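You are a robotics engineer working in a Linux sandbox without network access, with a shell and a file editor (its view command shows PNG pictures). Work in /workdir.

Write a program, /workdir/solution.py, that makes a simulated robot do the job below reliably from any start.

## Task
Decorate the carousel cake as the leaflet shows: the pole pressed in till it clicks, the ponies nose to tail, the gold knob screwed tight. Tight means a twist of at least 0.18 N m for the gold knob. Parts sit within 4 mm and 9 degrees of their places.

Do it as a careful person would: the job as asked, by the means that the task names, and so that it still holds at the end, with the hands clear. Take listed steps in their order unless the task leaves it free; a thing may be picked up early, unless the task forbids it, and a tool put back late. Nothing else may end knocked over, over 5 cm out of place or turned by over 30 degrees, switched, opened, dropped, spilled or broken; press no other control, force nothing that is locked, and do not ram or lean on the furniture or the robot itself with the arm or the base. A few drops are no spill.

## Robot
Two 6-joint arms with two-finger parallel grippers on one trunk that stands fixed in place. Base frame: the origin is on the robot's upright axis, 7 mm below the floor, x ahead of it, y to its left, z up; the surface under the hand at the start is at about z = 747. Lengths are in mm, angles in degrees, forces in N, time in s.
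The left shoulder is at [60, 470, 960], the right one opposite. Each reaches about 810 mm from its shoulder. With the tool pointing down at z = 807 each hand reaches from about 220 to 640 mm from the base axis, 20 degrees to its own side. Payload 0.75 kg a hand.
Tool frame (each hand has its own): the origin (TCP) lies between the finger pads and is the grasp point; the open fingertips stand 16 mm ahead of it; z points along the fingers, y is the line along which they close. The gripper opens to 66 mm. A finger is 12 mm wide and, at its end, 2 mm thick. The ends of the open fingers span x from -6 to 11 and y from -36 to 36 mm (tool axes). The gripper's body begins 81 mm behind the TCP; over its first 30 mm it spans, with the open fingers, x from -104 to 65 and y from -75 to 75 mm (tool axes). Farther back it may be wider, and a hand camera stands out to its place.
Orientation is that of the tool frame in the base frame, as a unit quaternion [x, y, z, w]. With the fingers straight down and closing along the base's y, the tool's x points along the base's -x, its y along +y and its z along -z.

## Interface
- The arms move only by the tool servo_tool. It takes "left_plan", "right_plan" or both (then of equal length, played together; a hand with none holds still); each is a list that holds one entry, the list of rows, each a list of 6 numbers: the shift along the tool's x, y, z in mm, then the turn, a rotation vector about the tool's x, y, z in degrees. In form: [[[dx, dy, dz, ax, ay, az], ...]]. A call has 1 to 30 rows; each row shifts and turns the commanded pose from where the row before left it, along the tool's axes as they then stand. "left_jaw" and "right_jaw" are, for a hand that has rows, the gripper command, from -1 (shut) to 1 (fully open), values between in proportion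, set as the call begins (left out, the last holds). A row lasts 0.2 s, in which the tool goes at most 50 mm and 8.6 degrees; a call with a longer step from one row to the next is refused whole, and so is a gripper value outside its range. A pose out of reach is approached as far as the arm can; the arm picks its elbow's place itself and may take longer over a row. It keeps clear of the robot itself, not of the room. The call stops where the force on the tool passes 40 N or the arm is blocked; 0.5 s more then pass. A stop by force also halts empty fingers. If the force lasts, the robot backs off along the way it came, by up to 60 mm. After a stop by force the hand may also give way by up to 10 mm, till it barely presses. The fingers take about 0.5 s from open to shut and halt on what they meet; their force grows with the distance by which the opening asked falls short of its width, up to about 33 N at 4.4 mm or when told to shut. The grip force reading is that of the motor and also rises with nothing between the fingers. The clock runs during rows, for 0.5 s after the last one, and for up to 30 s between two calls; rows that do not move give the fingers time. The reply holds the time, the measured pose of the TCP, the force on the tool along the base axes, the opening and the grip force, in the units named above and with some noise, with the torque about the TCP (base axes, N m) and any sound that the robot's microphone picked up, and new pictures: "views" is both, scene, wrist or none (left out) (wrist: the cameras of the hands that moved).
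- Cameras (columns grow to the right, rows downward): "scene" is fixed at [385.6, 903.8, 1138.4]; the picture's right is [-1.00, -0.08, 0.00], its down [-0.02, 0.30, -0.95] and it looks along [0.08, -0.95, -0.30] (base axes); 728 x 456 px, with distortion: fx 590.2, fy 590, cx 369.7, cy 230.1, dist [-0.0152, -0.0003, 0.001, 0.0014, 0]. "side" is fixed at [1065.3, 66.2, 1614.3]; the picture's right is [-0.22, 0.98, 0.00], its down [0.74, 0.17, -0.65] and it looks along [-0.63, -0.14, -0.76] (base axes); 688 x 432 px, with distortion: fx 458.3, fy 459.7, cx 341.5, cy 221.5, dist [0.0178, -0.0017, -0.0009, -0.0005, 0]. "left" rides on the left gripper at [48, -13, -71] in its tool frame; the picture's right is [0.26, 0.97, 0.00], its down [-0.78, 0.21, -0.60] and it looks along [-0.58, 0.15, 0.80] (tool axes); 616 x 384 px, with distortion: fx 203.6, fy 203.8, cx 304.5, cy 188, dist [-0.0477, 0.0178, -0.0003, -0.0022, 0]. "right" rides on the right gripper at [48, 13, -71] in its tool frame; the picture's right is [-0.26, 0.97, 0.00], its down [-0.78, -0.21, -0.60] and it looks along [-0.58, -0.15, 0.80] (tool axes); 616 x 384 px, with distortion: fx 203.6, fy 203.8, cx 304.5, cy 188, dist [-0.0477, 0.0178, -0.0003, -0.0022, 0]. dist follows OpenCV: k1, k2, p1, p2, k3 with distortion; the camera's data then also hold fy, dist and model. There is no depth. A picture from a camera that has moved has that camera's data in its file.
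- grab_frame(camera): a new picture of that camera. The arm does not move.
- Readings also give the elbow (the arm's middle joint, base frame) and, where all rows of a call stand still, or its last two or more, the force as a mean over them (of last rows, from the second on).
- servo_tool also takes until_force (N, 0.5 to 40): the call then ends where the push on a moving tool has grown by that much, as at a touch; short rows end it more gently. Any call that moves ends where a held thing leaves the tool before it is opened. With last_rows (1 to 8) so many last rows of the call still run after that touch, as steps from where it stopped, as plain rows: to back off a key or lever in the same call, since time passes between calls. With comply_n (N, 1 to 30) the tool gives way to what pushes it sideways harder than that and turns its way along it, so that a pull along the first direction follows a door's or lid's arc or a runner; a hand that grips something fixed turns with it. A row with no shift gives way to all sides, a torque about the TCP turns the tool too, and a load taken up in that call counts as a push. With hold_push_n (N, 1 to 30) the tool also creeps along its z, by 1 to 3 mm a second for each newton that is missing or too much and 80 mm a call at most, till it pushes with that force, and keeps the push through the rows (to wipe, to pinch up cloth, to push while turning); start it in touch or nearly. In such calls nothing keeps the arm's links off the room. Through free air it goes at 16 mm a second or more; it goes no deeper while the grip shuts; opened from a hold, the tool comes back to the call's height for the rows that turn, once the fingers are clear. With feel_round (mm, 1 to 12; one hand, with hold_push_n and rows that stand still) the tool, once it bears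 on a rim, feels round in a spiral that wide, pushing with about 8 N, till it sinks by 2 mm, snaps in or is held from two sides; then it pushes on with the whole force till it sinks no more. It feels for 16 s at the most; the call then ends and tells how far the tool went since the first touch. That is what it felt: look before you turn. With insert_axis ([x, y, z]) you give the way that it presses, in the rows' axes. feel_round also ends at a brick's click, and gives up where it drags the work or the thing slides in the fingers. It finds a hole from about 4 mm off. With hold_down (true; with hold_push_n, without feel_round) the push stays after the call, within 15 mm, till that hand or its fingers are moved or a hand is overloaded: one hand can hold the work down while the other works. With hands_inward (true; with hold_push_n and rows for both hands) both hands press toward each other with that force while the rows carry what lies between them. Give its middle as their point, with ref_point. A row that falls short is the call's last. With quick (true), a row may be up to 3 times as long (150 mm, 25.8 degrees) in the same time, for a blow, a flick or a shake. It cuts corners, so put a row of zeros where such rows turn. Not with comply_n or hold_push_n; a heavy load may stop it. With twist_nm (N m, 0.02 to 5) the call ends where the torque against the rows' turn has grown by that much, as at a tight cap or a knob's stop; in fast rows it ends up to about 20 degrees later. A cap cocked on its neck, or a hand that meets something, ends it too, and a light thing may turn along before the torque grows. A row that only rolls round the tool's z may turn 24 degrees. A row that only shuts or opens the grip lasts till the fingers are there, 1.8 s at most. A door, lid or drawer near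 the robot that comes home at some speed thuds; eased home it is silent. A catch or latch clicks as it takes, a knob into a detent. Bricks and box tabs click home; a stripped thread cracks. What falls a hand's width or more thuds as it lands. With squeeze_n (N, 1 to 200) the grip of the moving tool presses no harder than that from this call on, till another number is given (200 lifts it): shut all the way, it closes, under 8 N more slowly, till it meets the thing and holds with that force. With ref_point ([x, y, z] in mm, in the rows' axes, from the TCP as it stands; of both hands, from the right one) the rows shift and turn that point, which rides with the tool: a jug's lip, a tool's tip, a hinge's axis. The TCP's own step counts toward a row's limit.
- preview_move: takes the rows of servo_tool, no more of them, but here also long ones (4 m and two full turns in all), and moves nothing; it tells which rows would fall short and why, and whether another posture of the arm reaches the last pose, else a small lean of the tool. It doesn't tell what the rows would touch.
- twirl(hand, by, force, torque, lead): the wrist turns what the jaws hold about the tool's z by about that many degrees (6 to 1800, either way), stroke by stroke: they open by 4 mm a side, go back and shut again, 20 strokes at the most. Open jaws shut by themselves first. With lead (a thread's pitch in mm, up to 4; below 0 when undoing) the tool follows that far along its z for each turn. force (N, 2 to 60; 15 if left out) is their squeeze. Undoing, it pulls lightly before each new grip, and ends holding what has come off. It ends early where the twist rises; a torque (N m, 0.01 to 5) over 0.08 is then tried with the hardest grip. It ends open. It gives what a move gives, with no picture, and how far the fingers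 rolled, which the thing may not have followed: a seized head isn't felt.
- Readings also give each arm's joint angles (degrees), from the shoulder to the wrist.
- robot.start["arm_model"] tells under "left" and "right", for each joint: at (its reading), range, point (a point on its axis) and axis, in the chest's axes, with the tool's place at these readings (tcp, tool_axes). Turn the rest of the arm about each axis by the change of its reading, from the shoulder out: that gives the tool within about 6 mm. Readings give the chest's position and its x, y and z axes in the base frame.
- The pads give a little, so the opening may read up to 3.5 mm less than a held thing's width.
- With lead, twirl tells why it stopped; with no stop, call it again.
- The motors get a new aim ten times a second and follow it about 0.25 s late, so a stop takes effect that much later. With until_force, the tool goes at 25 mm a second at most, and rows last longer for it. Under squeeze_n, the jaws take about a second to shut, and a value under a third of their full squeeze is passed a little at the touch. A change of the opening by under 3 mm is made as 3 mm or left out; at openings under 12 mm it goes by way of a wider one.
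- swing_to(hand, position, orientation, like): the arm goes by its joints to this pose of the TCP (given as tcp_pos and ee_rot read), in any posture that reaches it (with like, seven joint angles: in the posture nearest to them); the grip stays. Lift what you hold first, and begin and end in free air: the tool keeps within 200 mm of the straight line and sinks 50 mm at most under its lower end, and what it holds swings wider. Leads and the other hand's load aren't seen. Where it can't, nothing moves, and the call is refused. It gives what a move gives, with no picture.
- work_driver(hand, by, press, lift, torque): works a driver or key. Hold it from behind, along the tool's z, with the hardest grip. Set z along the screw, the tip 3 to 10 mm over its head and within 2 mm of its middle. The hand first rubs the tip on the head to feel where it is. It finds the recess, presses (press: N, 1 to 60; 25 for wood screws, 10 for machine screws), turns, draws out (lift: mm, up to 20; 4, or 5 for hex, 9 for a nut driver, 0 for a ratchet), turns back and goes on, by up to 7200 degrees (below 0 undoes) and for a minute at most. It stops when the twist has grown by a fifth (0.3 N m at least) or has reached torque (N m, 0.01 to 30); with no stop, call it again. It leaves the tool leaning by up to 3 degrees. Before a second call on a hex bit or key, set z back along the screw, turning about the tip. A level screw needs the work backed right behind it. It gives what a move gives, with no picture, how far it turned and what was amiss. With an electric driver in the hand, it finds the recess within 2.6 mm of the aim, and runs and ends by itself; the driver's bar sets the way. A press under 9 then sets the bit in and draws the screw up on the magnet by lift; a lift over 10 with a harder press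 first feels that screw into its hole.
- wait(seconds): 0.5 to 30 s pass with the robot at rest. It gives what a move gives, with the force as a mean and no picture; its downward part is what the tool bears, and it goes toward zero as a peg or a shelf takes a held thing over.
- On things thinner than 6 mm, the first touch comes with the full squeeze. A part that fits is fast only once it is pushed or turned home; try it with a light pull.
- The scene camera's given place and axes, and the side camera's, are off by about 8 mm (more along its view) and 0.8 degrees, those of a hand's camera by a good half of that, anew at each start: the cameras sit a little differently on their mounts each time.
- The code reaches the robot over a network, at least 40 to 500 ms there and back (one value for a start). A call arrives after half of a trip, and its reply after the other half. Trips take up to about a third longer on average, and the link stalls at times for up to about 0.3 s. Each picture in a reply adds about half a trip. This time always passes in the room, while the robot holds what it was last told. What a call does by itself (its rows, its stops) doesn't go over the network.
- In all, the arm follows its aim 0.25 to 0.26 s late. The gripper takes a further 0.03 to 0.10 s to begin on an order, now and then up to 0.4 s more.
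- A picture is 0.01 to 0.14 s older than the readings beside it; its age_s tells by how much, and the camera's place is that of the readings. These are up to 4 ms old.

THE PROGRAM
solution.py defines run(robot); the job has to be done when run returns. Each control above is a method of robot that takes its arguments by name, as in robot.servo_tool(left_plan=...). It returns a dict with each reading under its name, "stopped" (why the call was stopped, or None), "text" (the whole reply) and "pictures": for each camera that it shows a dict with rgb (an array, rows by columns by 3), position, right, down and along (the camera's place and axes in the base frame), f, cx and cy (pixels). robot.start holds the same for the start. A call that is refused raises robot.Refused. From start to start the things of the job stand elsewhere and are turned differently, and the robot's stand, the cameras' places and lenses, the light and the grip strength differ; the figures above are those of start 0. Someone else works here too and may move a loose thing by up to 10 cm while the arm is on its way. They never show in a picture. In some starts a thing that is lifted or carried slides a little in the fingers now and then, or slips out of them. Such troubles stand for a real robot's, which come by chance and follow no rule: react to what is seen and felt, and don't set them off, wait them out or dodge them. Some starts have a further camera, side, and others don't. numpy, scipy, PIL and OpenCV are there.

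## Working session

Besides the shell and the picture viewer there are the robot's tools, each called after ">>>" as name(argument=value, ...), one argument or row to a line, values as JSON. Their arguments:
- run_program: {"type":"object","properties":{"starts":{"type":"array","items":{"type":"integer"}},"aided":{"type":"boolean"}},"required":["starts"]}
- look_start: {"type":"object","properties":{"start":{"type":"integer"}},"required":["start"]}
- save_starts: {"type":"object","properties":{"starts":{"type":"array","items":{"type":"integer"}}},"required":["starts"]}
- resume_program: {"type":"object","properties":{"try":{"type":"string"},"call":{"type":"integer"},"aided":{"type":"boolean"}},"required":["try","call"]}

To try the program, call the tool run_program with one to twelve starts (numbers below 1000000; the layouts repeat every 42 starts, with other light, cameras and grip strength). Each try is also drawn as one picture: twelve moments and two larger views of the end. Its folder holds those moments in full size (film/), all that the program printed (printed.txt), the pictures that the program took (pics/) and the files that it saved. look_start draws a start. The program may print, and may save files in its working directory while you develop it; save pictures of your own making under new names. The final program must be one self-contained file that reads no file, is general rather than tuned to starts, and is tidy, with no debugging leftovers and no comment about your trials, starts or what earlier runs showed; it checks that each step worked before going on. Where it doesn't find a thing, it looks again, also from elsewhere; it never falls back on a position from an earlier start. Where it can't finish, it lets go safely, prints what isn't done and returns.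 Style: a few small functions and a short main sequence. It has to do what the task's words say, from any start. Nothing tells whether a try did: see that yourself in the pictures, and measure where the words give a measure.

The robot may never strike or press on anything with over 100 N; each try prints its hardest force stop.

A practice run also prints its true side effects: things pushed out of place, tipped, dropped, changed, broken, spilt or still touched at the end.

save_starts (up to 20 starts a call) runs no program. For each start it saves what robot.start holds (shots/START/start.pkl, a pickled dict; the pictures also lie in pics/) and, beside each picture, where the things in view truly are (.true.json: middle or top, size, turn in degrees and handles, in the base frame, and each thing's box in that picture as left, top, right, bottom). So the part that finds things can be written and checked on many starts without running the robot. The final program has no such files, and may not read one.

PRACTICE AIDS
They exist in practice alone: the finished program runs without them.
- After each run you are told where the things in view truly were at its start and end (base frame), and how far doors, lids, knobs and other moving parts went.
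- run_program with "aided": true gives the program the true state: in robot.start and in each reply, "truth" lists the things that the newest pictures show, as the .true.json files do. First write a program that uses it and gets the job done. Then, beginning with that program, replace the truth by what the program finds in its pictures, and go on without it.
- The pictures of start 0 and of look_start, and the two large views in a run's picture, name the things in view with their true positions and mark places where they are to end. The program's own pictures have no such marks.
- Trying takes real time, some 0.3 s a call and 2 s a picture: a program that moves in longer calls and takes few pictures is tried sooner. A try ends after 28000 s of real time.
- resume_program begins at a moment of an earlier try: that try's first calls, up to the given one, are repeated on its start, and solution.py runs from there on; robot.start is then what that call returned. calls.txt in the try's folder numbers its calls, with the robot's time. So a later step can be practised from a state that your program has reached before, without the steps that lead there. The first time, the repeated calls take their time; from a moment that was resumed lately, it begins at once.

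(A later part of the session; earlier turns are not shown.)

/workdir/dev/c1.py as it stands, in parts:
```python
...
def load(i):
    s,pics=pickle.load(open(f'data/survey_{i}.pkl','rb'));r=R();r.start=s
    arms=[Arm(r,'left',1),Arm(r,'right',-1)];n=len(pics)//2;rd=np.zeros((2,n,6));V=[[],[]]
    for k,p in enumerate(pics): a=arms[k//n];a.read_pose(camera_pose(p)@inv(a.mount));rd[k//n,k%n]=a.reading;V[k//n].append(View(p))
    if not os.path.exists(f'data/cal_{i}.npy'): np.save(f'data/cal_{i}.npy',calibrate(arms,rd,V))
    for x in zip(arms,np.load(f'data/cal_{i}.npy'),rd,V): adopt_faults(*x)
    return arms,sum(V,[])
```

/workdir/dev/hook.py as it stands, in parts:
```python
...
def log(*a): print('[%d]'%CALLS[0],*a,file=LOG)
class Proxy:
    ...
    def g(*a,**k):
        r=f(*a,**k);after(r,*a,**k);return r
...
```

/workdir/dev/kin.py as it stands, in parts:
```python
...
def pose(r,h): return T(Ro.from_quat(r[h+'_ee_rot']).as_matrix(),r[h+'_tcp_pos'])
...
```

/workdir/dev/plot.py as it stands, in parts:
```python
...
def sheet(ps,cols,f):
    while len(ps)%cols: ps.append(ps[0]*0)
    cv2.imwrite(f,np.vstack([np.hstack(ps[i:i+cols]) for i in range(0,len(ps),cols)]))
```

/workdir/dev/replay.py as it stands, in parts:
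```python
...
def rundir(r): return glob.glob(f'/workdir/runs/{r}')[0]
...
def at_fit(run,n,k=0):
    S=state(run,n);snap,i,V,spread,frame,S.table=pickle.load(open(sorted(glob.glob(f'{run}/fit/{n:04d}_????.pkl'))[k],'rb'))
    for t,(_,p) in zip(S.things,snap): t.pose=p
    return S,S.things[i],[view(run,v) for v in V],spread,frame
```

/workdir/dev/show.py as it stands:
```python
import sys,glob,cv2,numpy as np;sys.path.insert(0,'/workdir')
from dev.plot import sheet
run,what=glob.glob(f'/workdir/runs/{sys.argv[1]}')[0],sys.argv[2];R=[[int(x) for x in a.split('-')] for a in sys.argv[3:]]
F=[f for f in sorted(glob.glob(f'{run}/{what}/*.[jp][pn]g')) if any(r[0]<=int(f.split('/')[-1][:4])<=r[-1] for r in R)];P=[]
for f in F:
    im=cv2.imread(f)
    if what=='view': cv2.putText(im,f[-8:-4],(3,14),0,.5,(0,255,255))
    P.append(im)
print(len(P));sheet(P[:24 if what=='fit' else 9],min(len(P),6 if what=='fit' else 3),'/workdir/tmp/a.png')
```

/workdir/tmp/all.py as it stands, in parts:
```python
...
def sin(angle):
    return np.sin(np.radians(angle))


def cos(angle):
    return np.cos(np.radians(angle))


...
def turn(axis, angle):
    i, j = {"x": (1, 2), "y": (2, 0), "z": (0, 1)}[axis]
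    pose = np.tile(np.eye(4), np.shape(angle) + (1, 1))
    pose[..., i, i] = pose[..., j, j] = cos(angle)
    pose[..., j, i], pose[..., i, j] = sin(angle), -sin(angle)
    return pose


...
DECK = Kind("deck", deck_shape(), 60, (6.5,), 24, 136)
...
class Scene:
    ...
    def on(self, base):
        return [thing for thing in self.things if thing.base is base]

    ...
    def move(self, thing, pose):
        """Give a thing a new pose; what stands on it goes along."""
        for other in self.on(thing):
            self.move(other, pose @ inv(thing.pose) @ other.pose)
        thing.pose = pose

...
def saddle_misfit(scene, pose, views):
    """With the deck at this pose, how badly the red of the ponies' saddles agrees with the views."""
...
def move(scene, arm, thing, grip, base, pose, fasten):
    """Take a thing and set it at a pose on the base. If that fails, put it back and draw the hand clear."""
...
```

View /workdir/runs/034_start15/film.png

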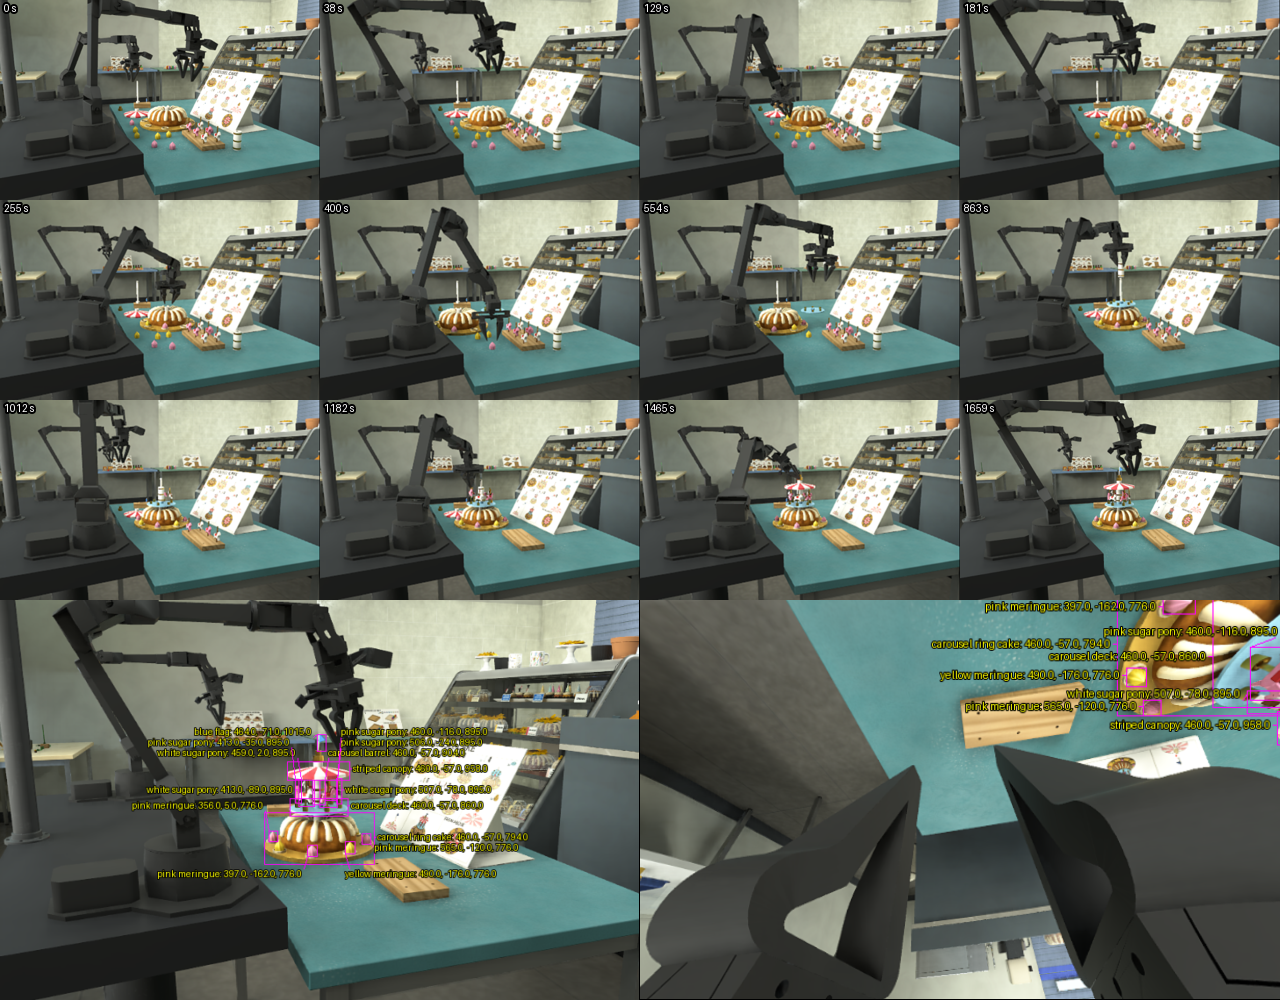

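```bash
cd /workdir && cat > dev/strokes.py <<'E'
import re,sys,glob
for run in sorted(glob.glob('runs/'+sys.argv[1])):
    print('==',run);line='';deck=None;P=[];n=0
    for l in open(run+'/log.txt'):
        c=l[1:l.index(']')] if l[0]=='[' else c
        if 'STROKE' in l: n+=1;line and n<int(sys.argv[2]) and print(line);line=c+' '+''.join(l.split()[2][0]+l.split()[4])+':'
        if not line: continue
        if 'swivel' in l: w=l.split();line+=' %s/T%s'%(w[2][1:],w[6])
        if 'DECK truly' in l: line+=' [deck %s]'%l.split()[-1]
        if 'TROUBLE' in l: line+=' STOP'+''.join(re.findall(r'row (\d+)',l))
        if 'deck yaw' in l: deck=float(l.split()[-1]);line+=' ponies'
        if 'pony 20' in l: line+=' %d'%((float(l.split()[-1])-deck)%60-30)
    print(line)
E
python dev/strokes.py '034_start1[467]' 23
```

```text
== runs/034_start14
658 r0: 53/T0.07 53/T0.07 53/T0.07 53/T0.14 53/T0.1 54/T0.14
681 r0: 53/T0.1 53/T0.1 53/T0.08 54/T0.11 53/T0.11 53/T0.13
703 r0: 54/T0.12 53/T0.08 53/T0.12 53/T0.1 53/T0.16 53/T0.11
732 r0: 54/T0.09 53/T0.13 54/T0.12 53/T0.13 54/T0.15 53/T0.09
754 r0: 53/T0.09 53/T0.11 53/T0.15 [deck -160] 53/T0.13
776 r0: STOP3 ponies STOP 0 -2 1 0 -1 -1
828 r0: [deck -165] STOP3 ponies STOP 0 0 0 0 1 0
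883 r0: STOP3 ponies STOP 1 -2 -1 0 0 2
939 r0: STOP3 ponies STOP 1 -1 0 -1 0 1
995 r0: [deck -168] STOP3 ponies STOP 1 -1 0 -1 -1 2
1052 r0: STOP3 ponies STOP 1 -1 0 -1 0 2
1113 r0: [deck 174] STOP7 ponies STOP 2 0 -1 0 -1 3
1169 r0: [deck 162] STOP10 ponies STOP 5 -2 1 -3 -3 0
1224 r0: STOP3 ponies STOP -2 0 3 6 -2 -4
1278 r0: [deck 157] STOP3 ponies STOP 0 4 -4 -3 8 -3
1334 r0: STOP3 ponies STOP -3 8 -3 -4 5 1
1389 r0: [deck 151] STOP3 ponies STOP -4 10 -3 -5 4 2
1445 r0: STOP3 ponies STOP -5 12 -4 -6 5 2
1499 r0: [deck 147] STOP3 ponies STOP -6 14 -5 -7 5 2
1554 r0: STOP3 ponies STOP -6 16 -5 -8 6 3
1608 r0: STOP3 ponies STOP -7 16 -5 -8 6 3
2714 r0: [deck -32] 54/T0.11
== runs/034_start16
734 l0: 53/T0.13 53/T0.11 53/T0.16 54/T0.2 54/T0.11 53/T0.1
760 l0: 53/T0.09 53/T0.12 53/T0.11 53/T0.17 53/T0.1 53/T0.1
782 l0: 54/T0.11 53/T0.15 53/T0.16 53/T0.12 53/T0.1 53/T0.15
802 l0: 53/T0.15 53/T0.13 53/T0.14 53/T0.1 53/T0.16 53/T0.11
822 l0: 53/T0.14 53/T0.12 53/T0.24 [deck 142] 53/T0.14
839 l0: STOP3 ponies STOP 4 0 -2 2 -5 0
892 l0: [deck 138] STOP3 ponies STOP -4 1 4 1 0 0
944 l0: [deck 134] STOP3 ponies STOP 1 2 2 6 1 -4
996 l0: STOP3 ponies STOP 2 6 0 -5 2 -1
1047 l0: [deck 131] STOP3 ponies STOP 2 6 1 -6 3 -1
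1100 l0: STOP3 ponies STOP 0 -7 1 -2 2 8 STOP
1152 l0: [deck 128] STOP3 ponies STOP 2 -2 3 9 1 -7 STOP
1203 l0: [deck 116] STOP6 ponies STOP 3 -10 1 8 3 11
1256 l0: [deck 108] STOP8 ponies STOP 3 -1 3 12 1 -10
1309 l0: [deck 79] 54/T0.15
== runs/034_start17
679 r42: 47/T0.14 47/T0.14 47/T0.23
695 r42: 47/T0.13 48/T0.15 48/T0.15
716 r42: 47/T0.15 48/T0.17 48/T0.12
736 r49: 49/T0.13 50/T0.16 50/T-0.01
752 r49: 50/T0.12 50/T0.18 50/T-0.01
768 r42: 40/T0.08 40/T0.17 40/T0.03
786 r42: 50/T0.13 50/T0.16 50/T0.17
802 r42: 50/T0.12 50/T0.12 49/T0.15
816 r42: 45/T0.11 45/T0.13 45/T0.16
830 r42: 45/T0.13 46/T0.15 46/T0.09
848 r49: [deck -116] STOP13 ponies STOP -4 -3 -1 0 -2 3 STOP
904 r42: STOP ponies STOP -3 0 -4 4 -1 -3
965 r42: [deck -120] STOP3 ponies STOP 0 -4 -2 -2 5 0
1022 r42: [deck -135] STOP7 ponies STOP -3 0 -4 6 2 -3
1084 r49: [deck -160] STOP12 ponies STOP -5 -1 5 -4 2 -4
1139 r49: [deck -166] STOP4 ponies STOP -5 -6 0 2 -5 4
1194 r42: [deck -169] STOP3 ponies STOP 1 -6 -5 -5 0 0
1253 r42: STOP3 ponies STOP -3 2 -4 0 0 -5
1305 r49: [deck 177] STOP10 ponies STOP -2 2 STOP -6 -7 -6 1
1367 r49: [deck 149] STOP13 ponies STOP 9 -2 1 -1 -8 -7 STOP
1418 r42: STOP3 ponies STOP 10 -1 1 0 -8 -8 STOP
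2963 r42: [deck -57] STOP10 ponies STOP -13 12 -14 15 -6 -2 STOP
```

```bash
cd /workdir && cat > dev/judge.py <<'E'
import pickle,sys,glob,numpy as np
w=lambda a,p=360:(a+p/2)%p-p/2
for run in sorted(glob.glob('runs/'+sys.argv[1])):
    T=pickle.load(open(run+'/truth_end.pkl','rb'));g=lambda n:[t for t in T if n in t['name']]
    if not g('deck'): print(run,'no deck');continue
    d=g('deck')[0];c=g('cake')[0];s=f"{run[5:]} deck {w(d['yaw']-c['yaw'],60):.0f}/{d['tilt']} "
    for n in('canopy','flag'):
        for t in g(n): s+=f"{n} {w(t['yaw']-(c['yaw'] if n=='canopy' else w(c['yaw'],90)-90),45 if n=='canopy' else 360):.0f}/{t['tilt']} z{t['centre'][2]-c['centre'][2]:.0f} "
    s+='| ponies(yaw/tilt fwd,out)'
    for t in g('pony'):
        r=np.subtract(t['centre'],d['centre']);a=np.degrees(np.arctan2(r[1],r[0]));k=a-w(a-d['yaw'],60)
        s+=f" {w(t['yaw']-k-90):.0f}/{t['tilt']}({np.hypot(*r[:2])*np.sin(np.radians(a-k)):.0f},{np.hypot(*r[:2])-54:.0f})"
    s+=' | mer'
    for t in g('meringue'):
        r=np.subtract(t['centre'],c['centre']);a=np.degrees(np.arctan2(r[1],r[0]));k=np.radians(a-w(a-c['yaw']-22.5,45))
        s+=f" {np.hypot(r[0]-122.4*np.cos(k),r[1]-122.4*np.sin(k)):.0f}/{t['tilt']}"
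    print(s)
E
python dev/judge.py '034*'; python - <<'E'
import pickle
T=pickle.load(open('/workdir/runs/034_start14/truth_end.pkl','rb'));print(T[3]);print(T[1])
E
```

```text
034_start12 deck -19/0 canopy 6/0 z-26 flag 11/2 z-13 | ponies(yaw/tilt fwd,out) -68/92(-46,183) 3/8(5,-2) -34/90(0,-28) 56/90(-25,339) 15/10(0,-6) 15/10(-5,-3) | mer 1/0 12/61 1/0 0/0 12/51
034_start13 deck 27/0 canopy 14/0 z163 flag 30/7 z220 | ponies(yaw/tilt fwd,out) -1/8(5,-2) 2/8(1,5) 2/8(5,-2) -1/8(5,-2) 0/8(5,2) 3/8(5,2) | mer 1/0 1/0 1/0 0/0 0/0
034_start14 deck 3/0 canopy 0/0 z163 flag 25/7 z220 | ponies(yaw/tilt fwd,out) -15/9(5,3) -15/9(6,3) 15/9(6,-3) 15/9(5,-2) -15/9(5,3) 15/9(5,-3) | mer 2/0 0/0 2/0 1/0 1/0
034_start15 deck 8/0 canopy -22/0 z164 flag 23/8 z221 | ponies(yaw/tilt fwd,out) 1/8(4,3) -2/8(6,3) -1/8(1,5) 1/8(4,-2) 5/8(5,-3) -1/8(0,5) | mer 1/0 1/0 1/0 1/0 1/0
034_start16 deck -11/0 canopy -7/0 z163 flag -8/8 z220 | ponies(yaw/tilt fwd,out) 3/8(5,3) -2/8(5,-2) 7/9(6,3) 15/9(6,-3) 8/9(5,-3) -14/9(6,3) | mer 1/0 1/0 1/0 1/0 1/0
034_start17 deck 29/0 canopy 7/0 z163 flag -32/2 z-14 | ponies(yaw/tilt fwd,out) 15/9(5,3) -5/8(4,-2) 15/9(5,3) -15/9(1,5) -15/9(5,4) -15/9(6,4) | mer 0/0 1/0 1/0 1/0 1/0
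{'name': 'white sugar pony', 'centre': [439.0, -133.0, 878.0], 'size': [44.0, 12.0, 80.0], 'yaw': -17.0, 'tilt': 9, 'foot_top_z': [835.0, 921.0]}
{'name': 'carousel deck', 'centre': [436.0, -76.0, 843.0], 'size': [148.0, 148.0, 17.0], 'yaw': -32.0, 'tilt': 0, 'foot_top_z': [834.0, 851.0]}
```

```bash
cd /workdir && ./lg '034_start12' 0 9999 'settle|glide|grasp|FOUND|locate|follow|deck yaw' | cut -c1-125 | head -75
```

```text
[44] PLAN yellow meringue 2 cost 4.2 right lean 21 h 12 from [305. -63. 747.] to cake [373. -17. 758.] turn 58
[60] sits yellow meringue True [0.5 0.4 0.2 0.7 -0.2 60.]
[60] PLAN pink meringue 2 cost 4.1 right lean 21 h 12 from [353. -149. 747.] to cake [437. -87. 758.] turn -100
[76] sits pink meringue True [-0.1 0.3 0.2 0.2 0.0 -97.5]
[139] CAKE at [342.2 20.3 745.2]
[139] PLAN yellow meringue 2 cost 76.3 left lean 42 h 13 from [406. -148. 747.] to cake [457. 64. 757.] turn -39
[139] PLAN yellow meringue 6 cost 11.5 right lean 7 h 11 from [406. -148. 747.] to robot's plinth [254. -160. 746.] turn -135
[160] sits yellow meringue False [-197.0 -230.3 -11.1 0. -0. -133.4]
[160] PLAN yellow meringue 2 cost 8.5 left lean 28 h 12 from [253. -161. 746.] to cake [457. 64. 757.] turn -17
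[160] PLAN yellow meringue 6 cost 8.5 left lean 28 h 12 from [253. -161. 746.] to cake [457. 64. 757.] turn -17
[188] sits yellow meringue True [-0.3 0.2 0.6 -0.0 -1.0 -150.]
[188] PLAN pink meringue 2 cost 6.1 right lean 49 h 13 from [347. -203. 747.] to cake [453. -28. 758.] turn 134
[219] sits pink meringue True [0.0 -0.8 0.4 0.3 -0.4 135.]
[219] PLAN pink meringue 2 cost 338.4 right lean 35 h 12 from [337. -348. 747.] to cake [393. 134. 758.] turn -85
[219] PLAN pink meringue 6 cost 10.1 right lean 14 h 12 from [337. -348. 747.] to robot's plinth [254. -160. 746.] turn 45
[221] TROUBLE the pink meringue is not where it should be
[265] TROUBLE the pink meringue is not where it should be
[265] sits pink meringue False [-117.7 -478.6 -11.3 0. -0. 1.5]
[265] PLAN pink meringue 2 cost 338.8 right lean 35 h 12 from [260. -342. 747.] to cake [391. 133. 758.] turn -84
[265] PLAN pink meringue 6 cost 10.3 right lean 14 h 12 from [260. -342. 747.] to robot's plinth [254. -160. 746.] turn 45
[284] sits pink meringue False [-128.3 -294.9 -12.4 -0. -0. 46.5]
[284] PLAN pink meringue 2 cost 7.2 left lean 28 h 12 from [255. -158. 746.] to cake [391. 133. 758.] turn -32
[284] PLAN pink meringue 6 cost 7.2 left lean 28 h 12 from [255. -158. 746.] to cake [391. 133. 758.] turn -32
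[306] sits pink meringue True [-0.2 0.4 0. -0.7 0.4 15.]
[306] PLAN yellow meringue 2 cost 4.2 right lean 21 h 12 from [429. -387. 747.] to cake [385. -93. 758.] turn -32
[324] sits yellow meringue True [-0.5 0.9 0.0 0.3 -0.4 -30.]
[384] CAKE at [457.4 16.3 745.7]
[384] PLAN yellow meringue 2 cost 234.2 right lean 35 h 12 from [492. -469. 747.] to cake [414. 131. 758.] turn 148
[384] PLAN yellow meringue 5 cost 7.4 right lean 7 h 11 from [492. -469. 747.] to robot's plinth [266. -4. 746.] turn -157
[408] sits yellow meringue False [-144.4 -139.5 -11.6 0. -0. -155.6]
[408] PLAN yellow meringue 2 cost 4.3 left lean 21 h 12 from [265. -4. 746.] to cake [414. 131. 758.] turn 36
[427] sits yellow meringue True [-0.5 -0.2 0.1 0.0 0.0 -120.]
[427] PLAN pink meringue 2 cost 5.7 right lean 28 h 12 from [275. -434. 747.] to cake [346. 68. 758.] turn -92
[449] sits pink meringue True [0.5 0.4 0.1 0.3 -0.1 -90.]
[449] PLAN pole 2 cost 3.4 left lean 49 h 44 from [503. 449. 753.] to cake [458. 17. 814.] turn -92
[470] REPLY servo_tool {'heard': 'snap'} None
[474] sits pole True [0.6 0.0 -0.1 -0.5 0.7 -52.5]
[474] PLAN deck 2 cost 3.9 left lean 28 h 13 from [548. 299. 745.] to pole [457. 17. 848.] turn -92
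[513] DECK truly 173
[518] sits deck True [0.1 0.1 1.1 0.0 0.3 -64.2]
[518] PLAN barrel 2 cost 2.8 right lean 35 h 57 from [378. -286. 746.] to pole [458. 17. 862.] turn 140
[553] sits barrel True [-0.7 -0.6 0.6 -0.8 -1.9 142.4]
[553] PLAN white pony 2 cost 2.7 right lean 21 h 70 from [500. -324. 751.] to deck [479. -33. 853.] turn 115
[572] sits white pony True [0.2 0.8 0.1 0.5 0.5 1.2]
[572] PLAN pink pony 2 cost 3.4 right lean 35 h 71 from [502. -246. 751.] to deck [513. 9. 851.] turn 174
[595] sits pink pony True [1.1 -0.0 0.8 -0.4 3.7 1.8]
[595] PLAN pink pony 2 cost 2.7 right lean 21 h 70 from [504. -168. 751.] to deck [425. -26. 852.] turn 54
[612] sits pink pony True [0.2 -0.0 0.2 1.7 6.5 1.1]
[612] PLAN white pony 2 cost 6.3 right lean 35 h 71 from [556. -326. 751.] to deck [492. 59. 851.] turn -59
[636] TROUBLE the deck is not where it should be
[678] TROUBLE the pink pony is not where it should be
[678] sits white pony False [-1.7 -0.0 1.4 -1.1 7.2 47.2]
[678] PLAN white pony 1 cost 3.8 right lean 42 h 71 from [510. 7. 851.] to deck [511. 8. 850.] turn -47
[680] TROUBLE the white pony is not where it should be
[724] TROUBLE the pink pony is not where it should be
[724] TROUBLE the yellow meringue is not where it should be
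[724] sits white pony False [0.0 -1.0 -0.4 -4.2 5.9 19.5]
[724] PLAN white pony 1 cost 2.1 right lean 35 h 71 from [512. 8. 851.] to deck [511. 8. 852.] turn -20
[735] DECK truly -177
[736] DECK truly -180
[736] swivel -2 of -2 T 0.2 3.6
[739] TROUBLE the deck is not where it should be
[781] TROUBLE the pink pony is not where it should be
[781] sits white pony False [0.8 -0.2 0.2 -8.1 -2.0 -17.6]
[781] PLAN white pony 1 cost 2.0 right lean 35 h 71 from [506. 7. 852.] to deck [506. 6. 852.] turn 18
[795] DECK truly -172
[795] swivel 18 of 17 T -0.1 3.4
[798] TROUBLE the deck is not where it should be
[840] TROUBLE the pink pony is not where it should be
[840] sits white pony False [0.5 -0.0 0.5 -7.1 -1.5 -7.3]
[840] PLAN white pony 1 cost 1.9 left lean 28 h 71 from [495. 19. 852.] to deck [495. 19. 851.] turn 7
[856] swivel 6 of 7 T -0.0 3.6
[859] sits white pony True [0.2 -0.1 0.0 -6.8 0.2 -0.8]
[859] PLAN white pony 2 cost 2.8 right lean 28 h 71 from [559. -170. 751.] to deck [406. 54. 852.] turn -50
[872] TROUBLE the place for the white pony has moved
```

```bash
cd /workdir && ./lg '034_start12' 612 637 'FOUND' | cut -c1-135; ./lg '034_start12' 678 678 'xx' | cut -c1-135 | head -8; python dev/show.py '034_start12' view 612 620-636
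```

```text
[612] follow deck [0.8 0.8] [458.1 17.0 847.5] tilt 0.2 yaw -68.5
[612] deck yaw -68.5
[612] locate pink pony 1 seen 0.8 d [0.1 -0.1 -0.0] dtilt 6.7 at [424.6 -25.3 851.9] tilt 6.9 yaw -37.3
[612] sits pink pony True [0.2 -0.0 0.2 1.7 6.5 1.1]
[612] PLAN white pony 2 cost 6.3 right lean 35 h 71 from [556. -326. 751.] to deck [492. 59. 851.] turn -59
[614] locate white pony 1 seen 0.9 d [-0.0 0.5 0.0] dtilt 0.6 at [556.2 -325.5 750.7] tilt 3.5 yaw -93.2
[617] settle 2.5 calls 3 err [0.3 1.3 -0.4]
[620] settle 1 calls 3 err [0.0 -0.4 -0.0]
[621] grasp opening 3.4
[622] glide {} err [-1.1 0.4 -2.1] F [-1.8, 0.9, -5.3] open 3.6
[624] settle 3 calls 0 err [0.4 -1.7 0.8]
[625] locate white pony 1 seen 0.7 d [-0.2 -0.4 0.1] dtilt 0.3 at [492.0 57.2 876.8] tilt 1.3 yaw -148.4
[625] follow deck [0.7 0.7] [457.9 16.6 847.9] tilt 0.2 yaw -83.0
[625] deck yaw -83.0
[630] settle 0.9 calls 5 err [0.0 0.4 -0.0]
[631] glide {'push': 0.5} err [-0.8 -0.6 -3.0] F [10.4, 13.4, 2.3] open 3.6
[632] glide {'push': 0.5} err [-0.5 -0.0 1.1] F [5.6, 6.5, -0.8] open 3.6
[633] glide {'push': 1.5} err [-0.2 -0.2 -1.6] F [13.9, 18.6, 2.0] open 3.6
[635] glide {} err [1.5 0.8 1.9] F [13.8, 17.0, 1.8] open 14.6
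[636] follow deck [0.4 0.3] none
[636] deck yaw -83.0
[636] TROUBLE the deck is not where it should be
[678] follow deck [0.8 0.8] [457.8 16.6 847.7] tilt 0.1 yaw -69.0
[678] deck yaw -129.0
[678] locate pink pony 20 seen 0.1 FAILED d [-0.5 4.1 2.2] dtilt 1.8 at [403.3 29.2 854.2] tilt 5.4 yaw -83.8
[678] TROUBLE the pink pony is not where it should be
[678] sits white pony False [-1.7 -0.0 1.4 -1.1 7.2 47.2]
[678] PLAN white pony 1 cost 3.8 right lean 42 h 71 from [510. 7. 851.] to deck [511. 8. 850.] turn -47
3
```

View /workdir/tmp/a.png

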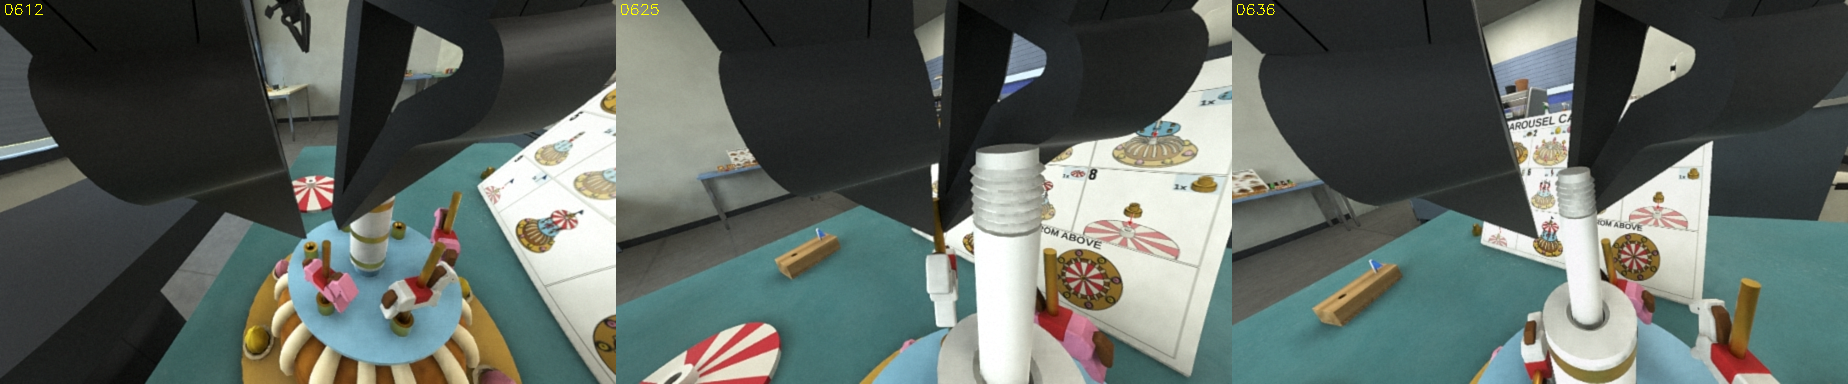

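```bash
cd /workdir && ./lg '034_start15' 924 999 'FOUND|settle' | cut -c1-135;  ./lg '034_start13' 997 1200 'FOUND|settle|glide|deck' | cut -c1-135; grep -B6 -A3 TROUBLE runs/034_start15/log.txt | grep -v " 20 seen"| sed -E 's/ +/ /g' | cut -c1-130; python - <<'E'
import sys,glob,cv2
from dev.plot import sheet
F=[f for r,n in (('034_start15',924),('034_start13',998)) for f in sorted(glob.glob(f'runs/{r}/fit/*.jpg')) if int(f.split('/')[-1][:4])>=n]
print(len(F));sheet([cv2.imread(f) for f in F][:18],6,'tmp/a.png')
E
```

```text
[926] locate flag 1 seen 0.9 d [1.5 2.2 -0.1] dtilt 2.6 at [541.5 360.7 754.4] tilt 2.5 yaw -106.1
[932] grasp opening 3.5
[933] glide {} err [1.3 -0.2 -0.2] F [7.5, 0.9, -5.0] open 3.5
[935] locate flag 1 seen 0.9 d [0.6 -1.6 0.5] dtilt 1.4 at [465.0 -54.7 1014.6] tilt 0.4 yaw -98.8
[935] locate knob 1 seen 0.8 d [1.6 3.1 -0.3] dtilt 1.0 at [465.1 -49.5 975.9] tilt 1.0 yaw -8.9
[943] glide {'push': 0.5} err [0.3 -0.8 -3.1] F [10.3, -11.0, 3.1] open 3.5
[944] glide {'push': 0.5} err [0.8 -0.7 1.5] F [10.7, -11.5, 3.4] open 3.5
[945] glide {'push': 1.5} err [1.2 -0.3 1.7] F [8.4, -8.5, 2.3] open 3.5
[946] glide {'push': 2.5} err [1.2 -0.3 1.7] F [-2.6, 3.0, 2.8] open 3.5
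[948] glide {} err [1.4 -0.1 0.2] F [11.9, -12.5, 3.3] open 14.4
[949] locate flag 1 seen 0.7 d [0.5 -1.7 1.2] dtilt 1.1 at [465.5 -51.0 991.0] tilt 0.4 yaw -99.2
[949] sits flag True [1.6 0.7 1.6 -0.0 1.0 -0.2]
[950] END 1909s cpu 227 mem 214
[997] firm True
[997] PLAN flag 2 cost 4.0 left lean 42 h 43 from [696. 415. 748.] to knob [460. 19. 983.] turn 1
[999] locate flag 1 seen 0.9 d [-1.7 0.9 -0.3] dtilt 0.7 at [694.5 415.6 747.9] tilt 2.8 yaw -93.9
[1008] grasp opening 3.6
[1012] locate flag 1 seen 0.0 FAILED d [0. -0. 0.] dtilt 0.0 at [461.9 20.6 1007.1] tilt 1.6 yaw -92.9
[1012] TROUBLE the flag is not as it was in the fingers
[1018] locate flag 1 seen 0.8 d [2.3 -1.2 0.5] dtilt 1.9 at [700.6 411.5 774.1] tilt 1.1 yaw -94.4
[1018] locate block 1 seen 0.9 d [-1.7 -0.3 -0.5] dtilt 0.0 at [665.3 415.4 743.0] tilt 0.0 yaw -1.7
[1031] locate flag 1 seen 0.8 d [0.6 0.1 0.0] dtilt 0.7 at [695.8 413.3 773.7] tilt 3.3 yaw -95.0
[1031] locate block 1 seen 0.9 d [-4.7 1.1 -0.7] dtilt 0.0 at [660.6 416.5 742.8] tilt 0.0 yaw -1.4
[1050] locate flag 1 seen 0.6 d [-0.2 -0.9 -0.] dtilt 1.2 at [688.9 414.5 770.1] tilt 2.3 yaw -93.6
[1050] locate block 1 seen 0.9 d [-3.1 -0.5 -0.4] dtilt 0.0 at [657.4 416.0 743.1] tilt 0.0 yaw -1.6
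[1102] locate pole 20 seen 0.0 FAILED d [0. 0. 0.] dtilt 0.0 at [463.1 18.1 813.4] tilt 0.5 yaw -1.9
[1102] TROUBLE the pole is not where it should be
[1102] locate yellow meringue 20 seen 0.0 FAILED d [0. 0. 0.] dtilt 0.0 at [576.9 64.2 757.4] tilt 0.8 yaw -144.4
[1102] TROUBLE the yellow meringue is not where it should be
[1102] sits flag False [-406.4 204.6 -234.2 -2.1 2.4 27.6]
[1102] PLAN flag 2 cost 3.4 left lean 35 h 43 from [689. 413. 749.] to knob [463. 20. 986.] turn -28
[1105] locate flag 1 seen 0.8 d [-0.5 0.2 -0.0] dtilt 0.9 at [688.3 413.1 748.4] tilt 3.3 yaw -52.9
[1111] grasp opening 3.6
[1114] locate flag 1 seen 0.8 d [0.0 0.7 -0.1] dtilt 0.5 at [462.9 19.9 1014.5] tilt 1.3 yaw -92.5
[1114] locate knob 1 seen 0.9 d [0.8 -0.3 0.] dtilt 0.4 at [464.2 19.0 970.9] tilt 0.6 yaw -3.1
[1123] locate flag 1 seen 0.5 d [1.5 -3.0 1.1] dtilt 1.7 at [465.7 16.1 985.6] tilt 1.1 yaw -95.9
[1123] sits flag True [0.3 -0.1 -0.0 0.5 0.4 -0.5]
[1124] END 2111s cpu 254 mem 214
[541] glide {'push': 1.5} err [-1.78 1.92 -2.82] F [-1.7, -3.2, 2.4] open 3.5
[542] glide {'push': 0.5} err [-0.53 2.31 0.68] F [9.6, 16.6, 0.7] open 3.5
[544] glide {} err [1.55 1.61 2.94] F [11.4, 16.4, 1.7] open 14.8
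[545] follow deck [0.85 0.85] [480.19 -43.32 851.36] tilt 0.1 yaw -9.2
[545] deck yaw 50.8
[545] locate pink pony 1 seen 0.12 FAILED d [ 8.17 -3.28 0.88] dtilt 6.1 at [469.15 3.87 857.65] tilt 6.0 yaw -167.6
[545] TROUBLE the pink pony is not where it should be
[587] follow deck [0.91 0.9 ] [479.47 -43.1 852.48] tilt 0.3 yaw 50.7
--
[587] TROUBLE the pink meringue is not where it should be
[587] TROUBLE the yellow meringue is not where it should be
[587] STATE saved 1025s
16
```

View /workdir/tmp/a.png

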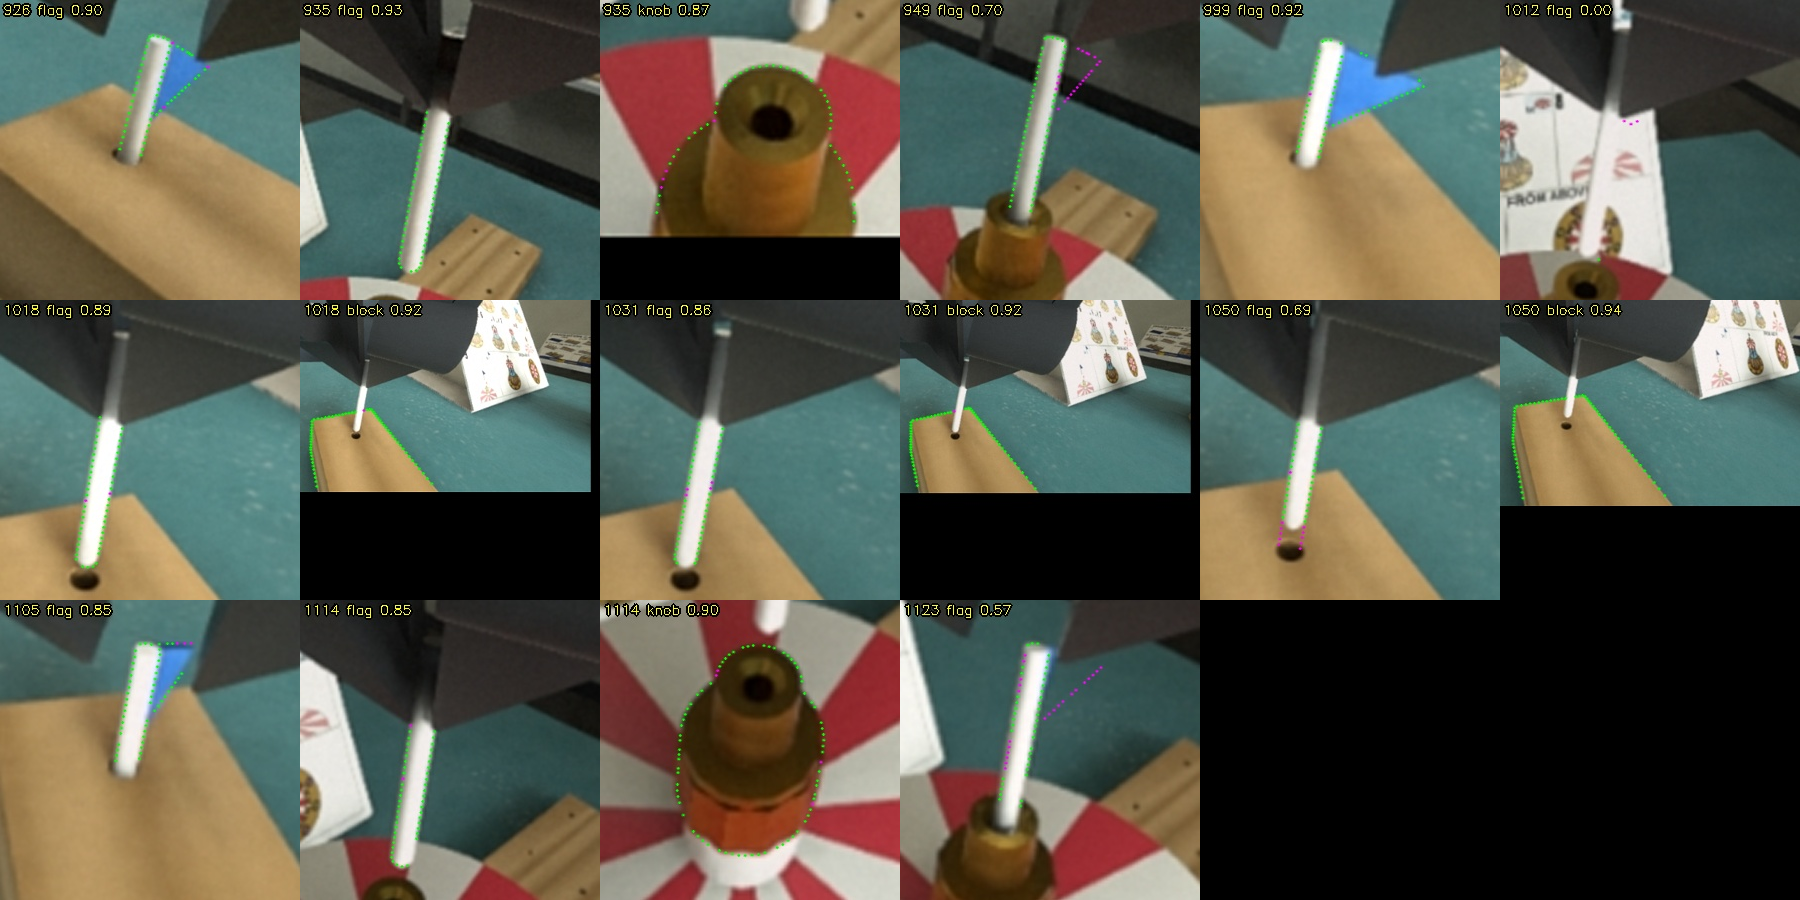

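```bash
cd /workdir && for s in 13 14 15 16 17; do echo $s $(awk '/PLAN knob/{exit} /DECK truly/{printf "%s%s ",$1,$4}' runs/034_start$s/log.txt); done; grep -E "^\[587\].*(deck yaw|sits)" runs/034_start15/log.txt; python - <<'E'
from dev.replay import *
run=rundir('034_start15')
S,t,V,_,_=at_fit(run,545);d=S[DECK];t.base=d;S.move(d,d.pose@turn('z',-60));p=d.pose
print(len(S.on(d)),np.array([saddle_misfit(S,p@turn('z',a),V) for a in range(0,360,60)]))
E
grep -h "PLAN .* pony" runs/034_start1[3-7]/log.txt | awk '{printf "%s:%s/%s ",$5,$7,$10}'; python dev/show.py '034_start15' view 545;
```

```text
13 [480]176 [552]173 [702]170 [727]173
14 [439]-124 [534]-127
15 [460]-129 [533]-132 [541]-129
16 [460]175 [472]178 [570]-178 [572]179 [664]175
17 [435]-113
[587]   deck yaw -9.3
[587]   sits pink pony True [-0.87 -1.01  2.19 -1.82  5.37 -0.88]
2 [34.22  7.5   5.21 26.73 48.41 40.34]
2:2.7/21 2:3.3/35 2:2.7/21 2:6.4/35 2:7.1/35 1:2.1/21 2:2.7/21 2:3.0/35 2:2.7/14 2:2.7/14 2:2.7/14 2:3.1/35 2:2.7/21 2:2.7/14 2:2.8/28 2:4.7/42 2:2.7/14 2:2.9/28 2:2.7/21 2:2.7/21 2:2.7/21 2:3.9/49 2:2.7/14 2:2.8/21 2:2.7/21 2:2.7/21 2:2.7/14 2:4.6/28 2:2.7/21 2:5.1/42 1:2.0/28 2:2.8/28 2:2.8/28 1
```

View /workdir/tmp/a.png

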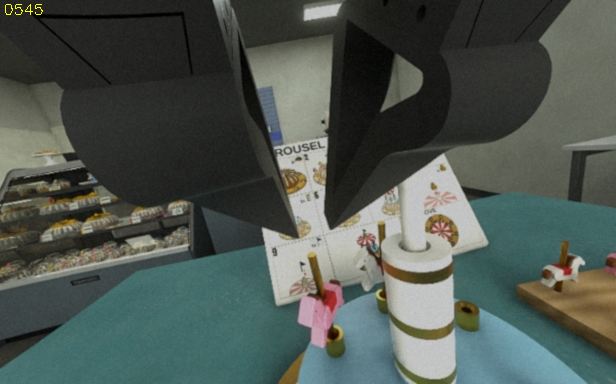

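```bash
cd /workdir && for s in 15 13 16; do echo == $s; awk '/STROKE/{p++; printf "\n%s %s:",$3,$5} p&&/locate canopy 1 /{match($0,/at \[[^]]*\]/); split(substr($0,RSTART+4,RLENGTH-5),a," "); printf " (%.0f %.0f)",a[1],a[2]} p>11{exit}' runs/034_start$s/log.txt | head -12; done; ./lg '034_start15' 735 790 'canopy' | cut -c1-120 | head -32; tail -3 runs/034_start15/calls.txt | cut -c1-300
```

```text
== 15

right 42: (478 -44) (478 -45) (477 -45)
right 42: (476 -45) (477 -46) (477 -45)
right 42: (476 -45) (477 -46) (477 -45)
right 42: (476 -46) (476 -46) (476 -45)
right 42: (475 -46) (474 -47) (473 -47)
right 49: (472 -48) (471 -49) (470 -49)
right 49: (470 -50) (471 -48)
right 49: (466 -50) (466 -52) (464 -53)
right 42: (464 -53) (464 -53) (466 -52)
right 28: (465 -52) (465 -52) (465 -51)
right 35: (465 -52) (465 -51)
== 13

left 49: (468 9) (469 10) (470 10)
left 49: (468 9) (469 11) (470 12)
left 49: (467 11) (468 13) (468 14)
left 42: (466 13) (466 16) (465 18)
left 42: (464 17) (464 18) (465 19)
left 42: (464 18) (466 18) (466 18)
left 42: (465 16) (465 18) (466 18)
left 42: (465 17) (465 18) (466 18)
left 42: (464 17) (465 18) (466 19)
left 42: (464 18) (465 19) (465 19)
left 49: (463 18) (464 20) (465 20)
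== 16

left 0: (369 20) (369 21) (370 21) (370 21) (369 22) (369 22)
left 0: (369 22) (369 21) (369 22) (369 22) (369 22) (369 22)
left 0: (369 21) (369 21) (369 22) (369 21) (369 22) (369 22)
left 0: (369 22) (369 22) (369 22) (369 22) (369 23) (368 23)
left 0: (369 23) (369 23) (368 23) (368 24)
left 0:
left 0:
left 0:
left 0:
left 0:
left 0:
[735] grasp opening 25.4
[736] swivel -44 of -45 T 0.1 25.4
[738] swivel -45 of -45 T 0.1 25.4
[740] swivel -44 of -45 T 0.2 25.4
[743] glide {} err [-0.0 1.3 -2.0] F [-7.9, -17.2, -5.3] open 37.4
[743] firm False
[743] STROKE right lean 42 135.0
[746] locate knob 1 seen 0.8 d [1.4 -1.3 0.0] dtilt 0.6 at [476.3 -44.5 981.2] tilt 0.6 yaw 0.0
[747] settle 2.5 calls 1 err [0.1 -0.8 2.0]
[748] settle 1 calls 1 err [-0.1 -0.5 0.3]
[749] grasp opening 25.4
[750] swivel -45 of -45 T 0.1 25.4
[752] swivel -45 of -45 T 0.1 25.4
[754] swivel -45 of -45 T 0.1 25.4
[757] glide {} err [-0.5 0.8 -7.7] F [-5.4, -12.5, -5.5] open 37.4
[757] firm False
[757] STROKE right lean 42 135.0
[760] locate knob 1 seen 0.8 d [-1.4 -1.9 -0.3] dtilt 1.0 at [476.0 -45.5 980.3] tilt 1.0 yaw -0.0
[761] settle 2.5 calls 1 err [1.5 -0.2 1.0]
[763] settle 1 calls 2 err [0.3 -0.1 1.4]
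[764] grasp opening 25.7
[765] swivel -45 of -45 T 0.1 25.7
[767] swivel -45 of -45 T 0.1 25.4
[769] swivel -45 of -45 T 0.1 25.4
[772] glide {} err [-0.8 1.5 -5.0] F [-6.5, -15.0, -5.1] open 36.7
[772] firm False
[772] STROKE right lean 42 135.0
[775] locate knob 1 seen 0.8 d [-0.8 -2.3 0.0] dtilt 0.7 at [476.3 -45.5 980.1] tilt 0.7 yaw -0.0
[776] settle 2.5 calls 1 err [1.6 -0.5 2.8]
[778] settle 1 calls 2 err [-0.2 -0.2 -0.9]
[779] grasp opening 25.4
[780] swivel -45 of -45 T 0.0 25.4
948 1654.4 s servo_tool
949 1654.6 s grab_frame
950 1659.0 s servo_tool
```

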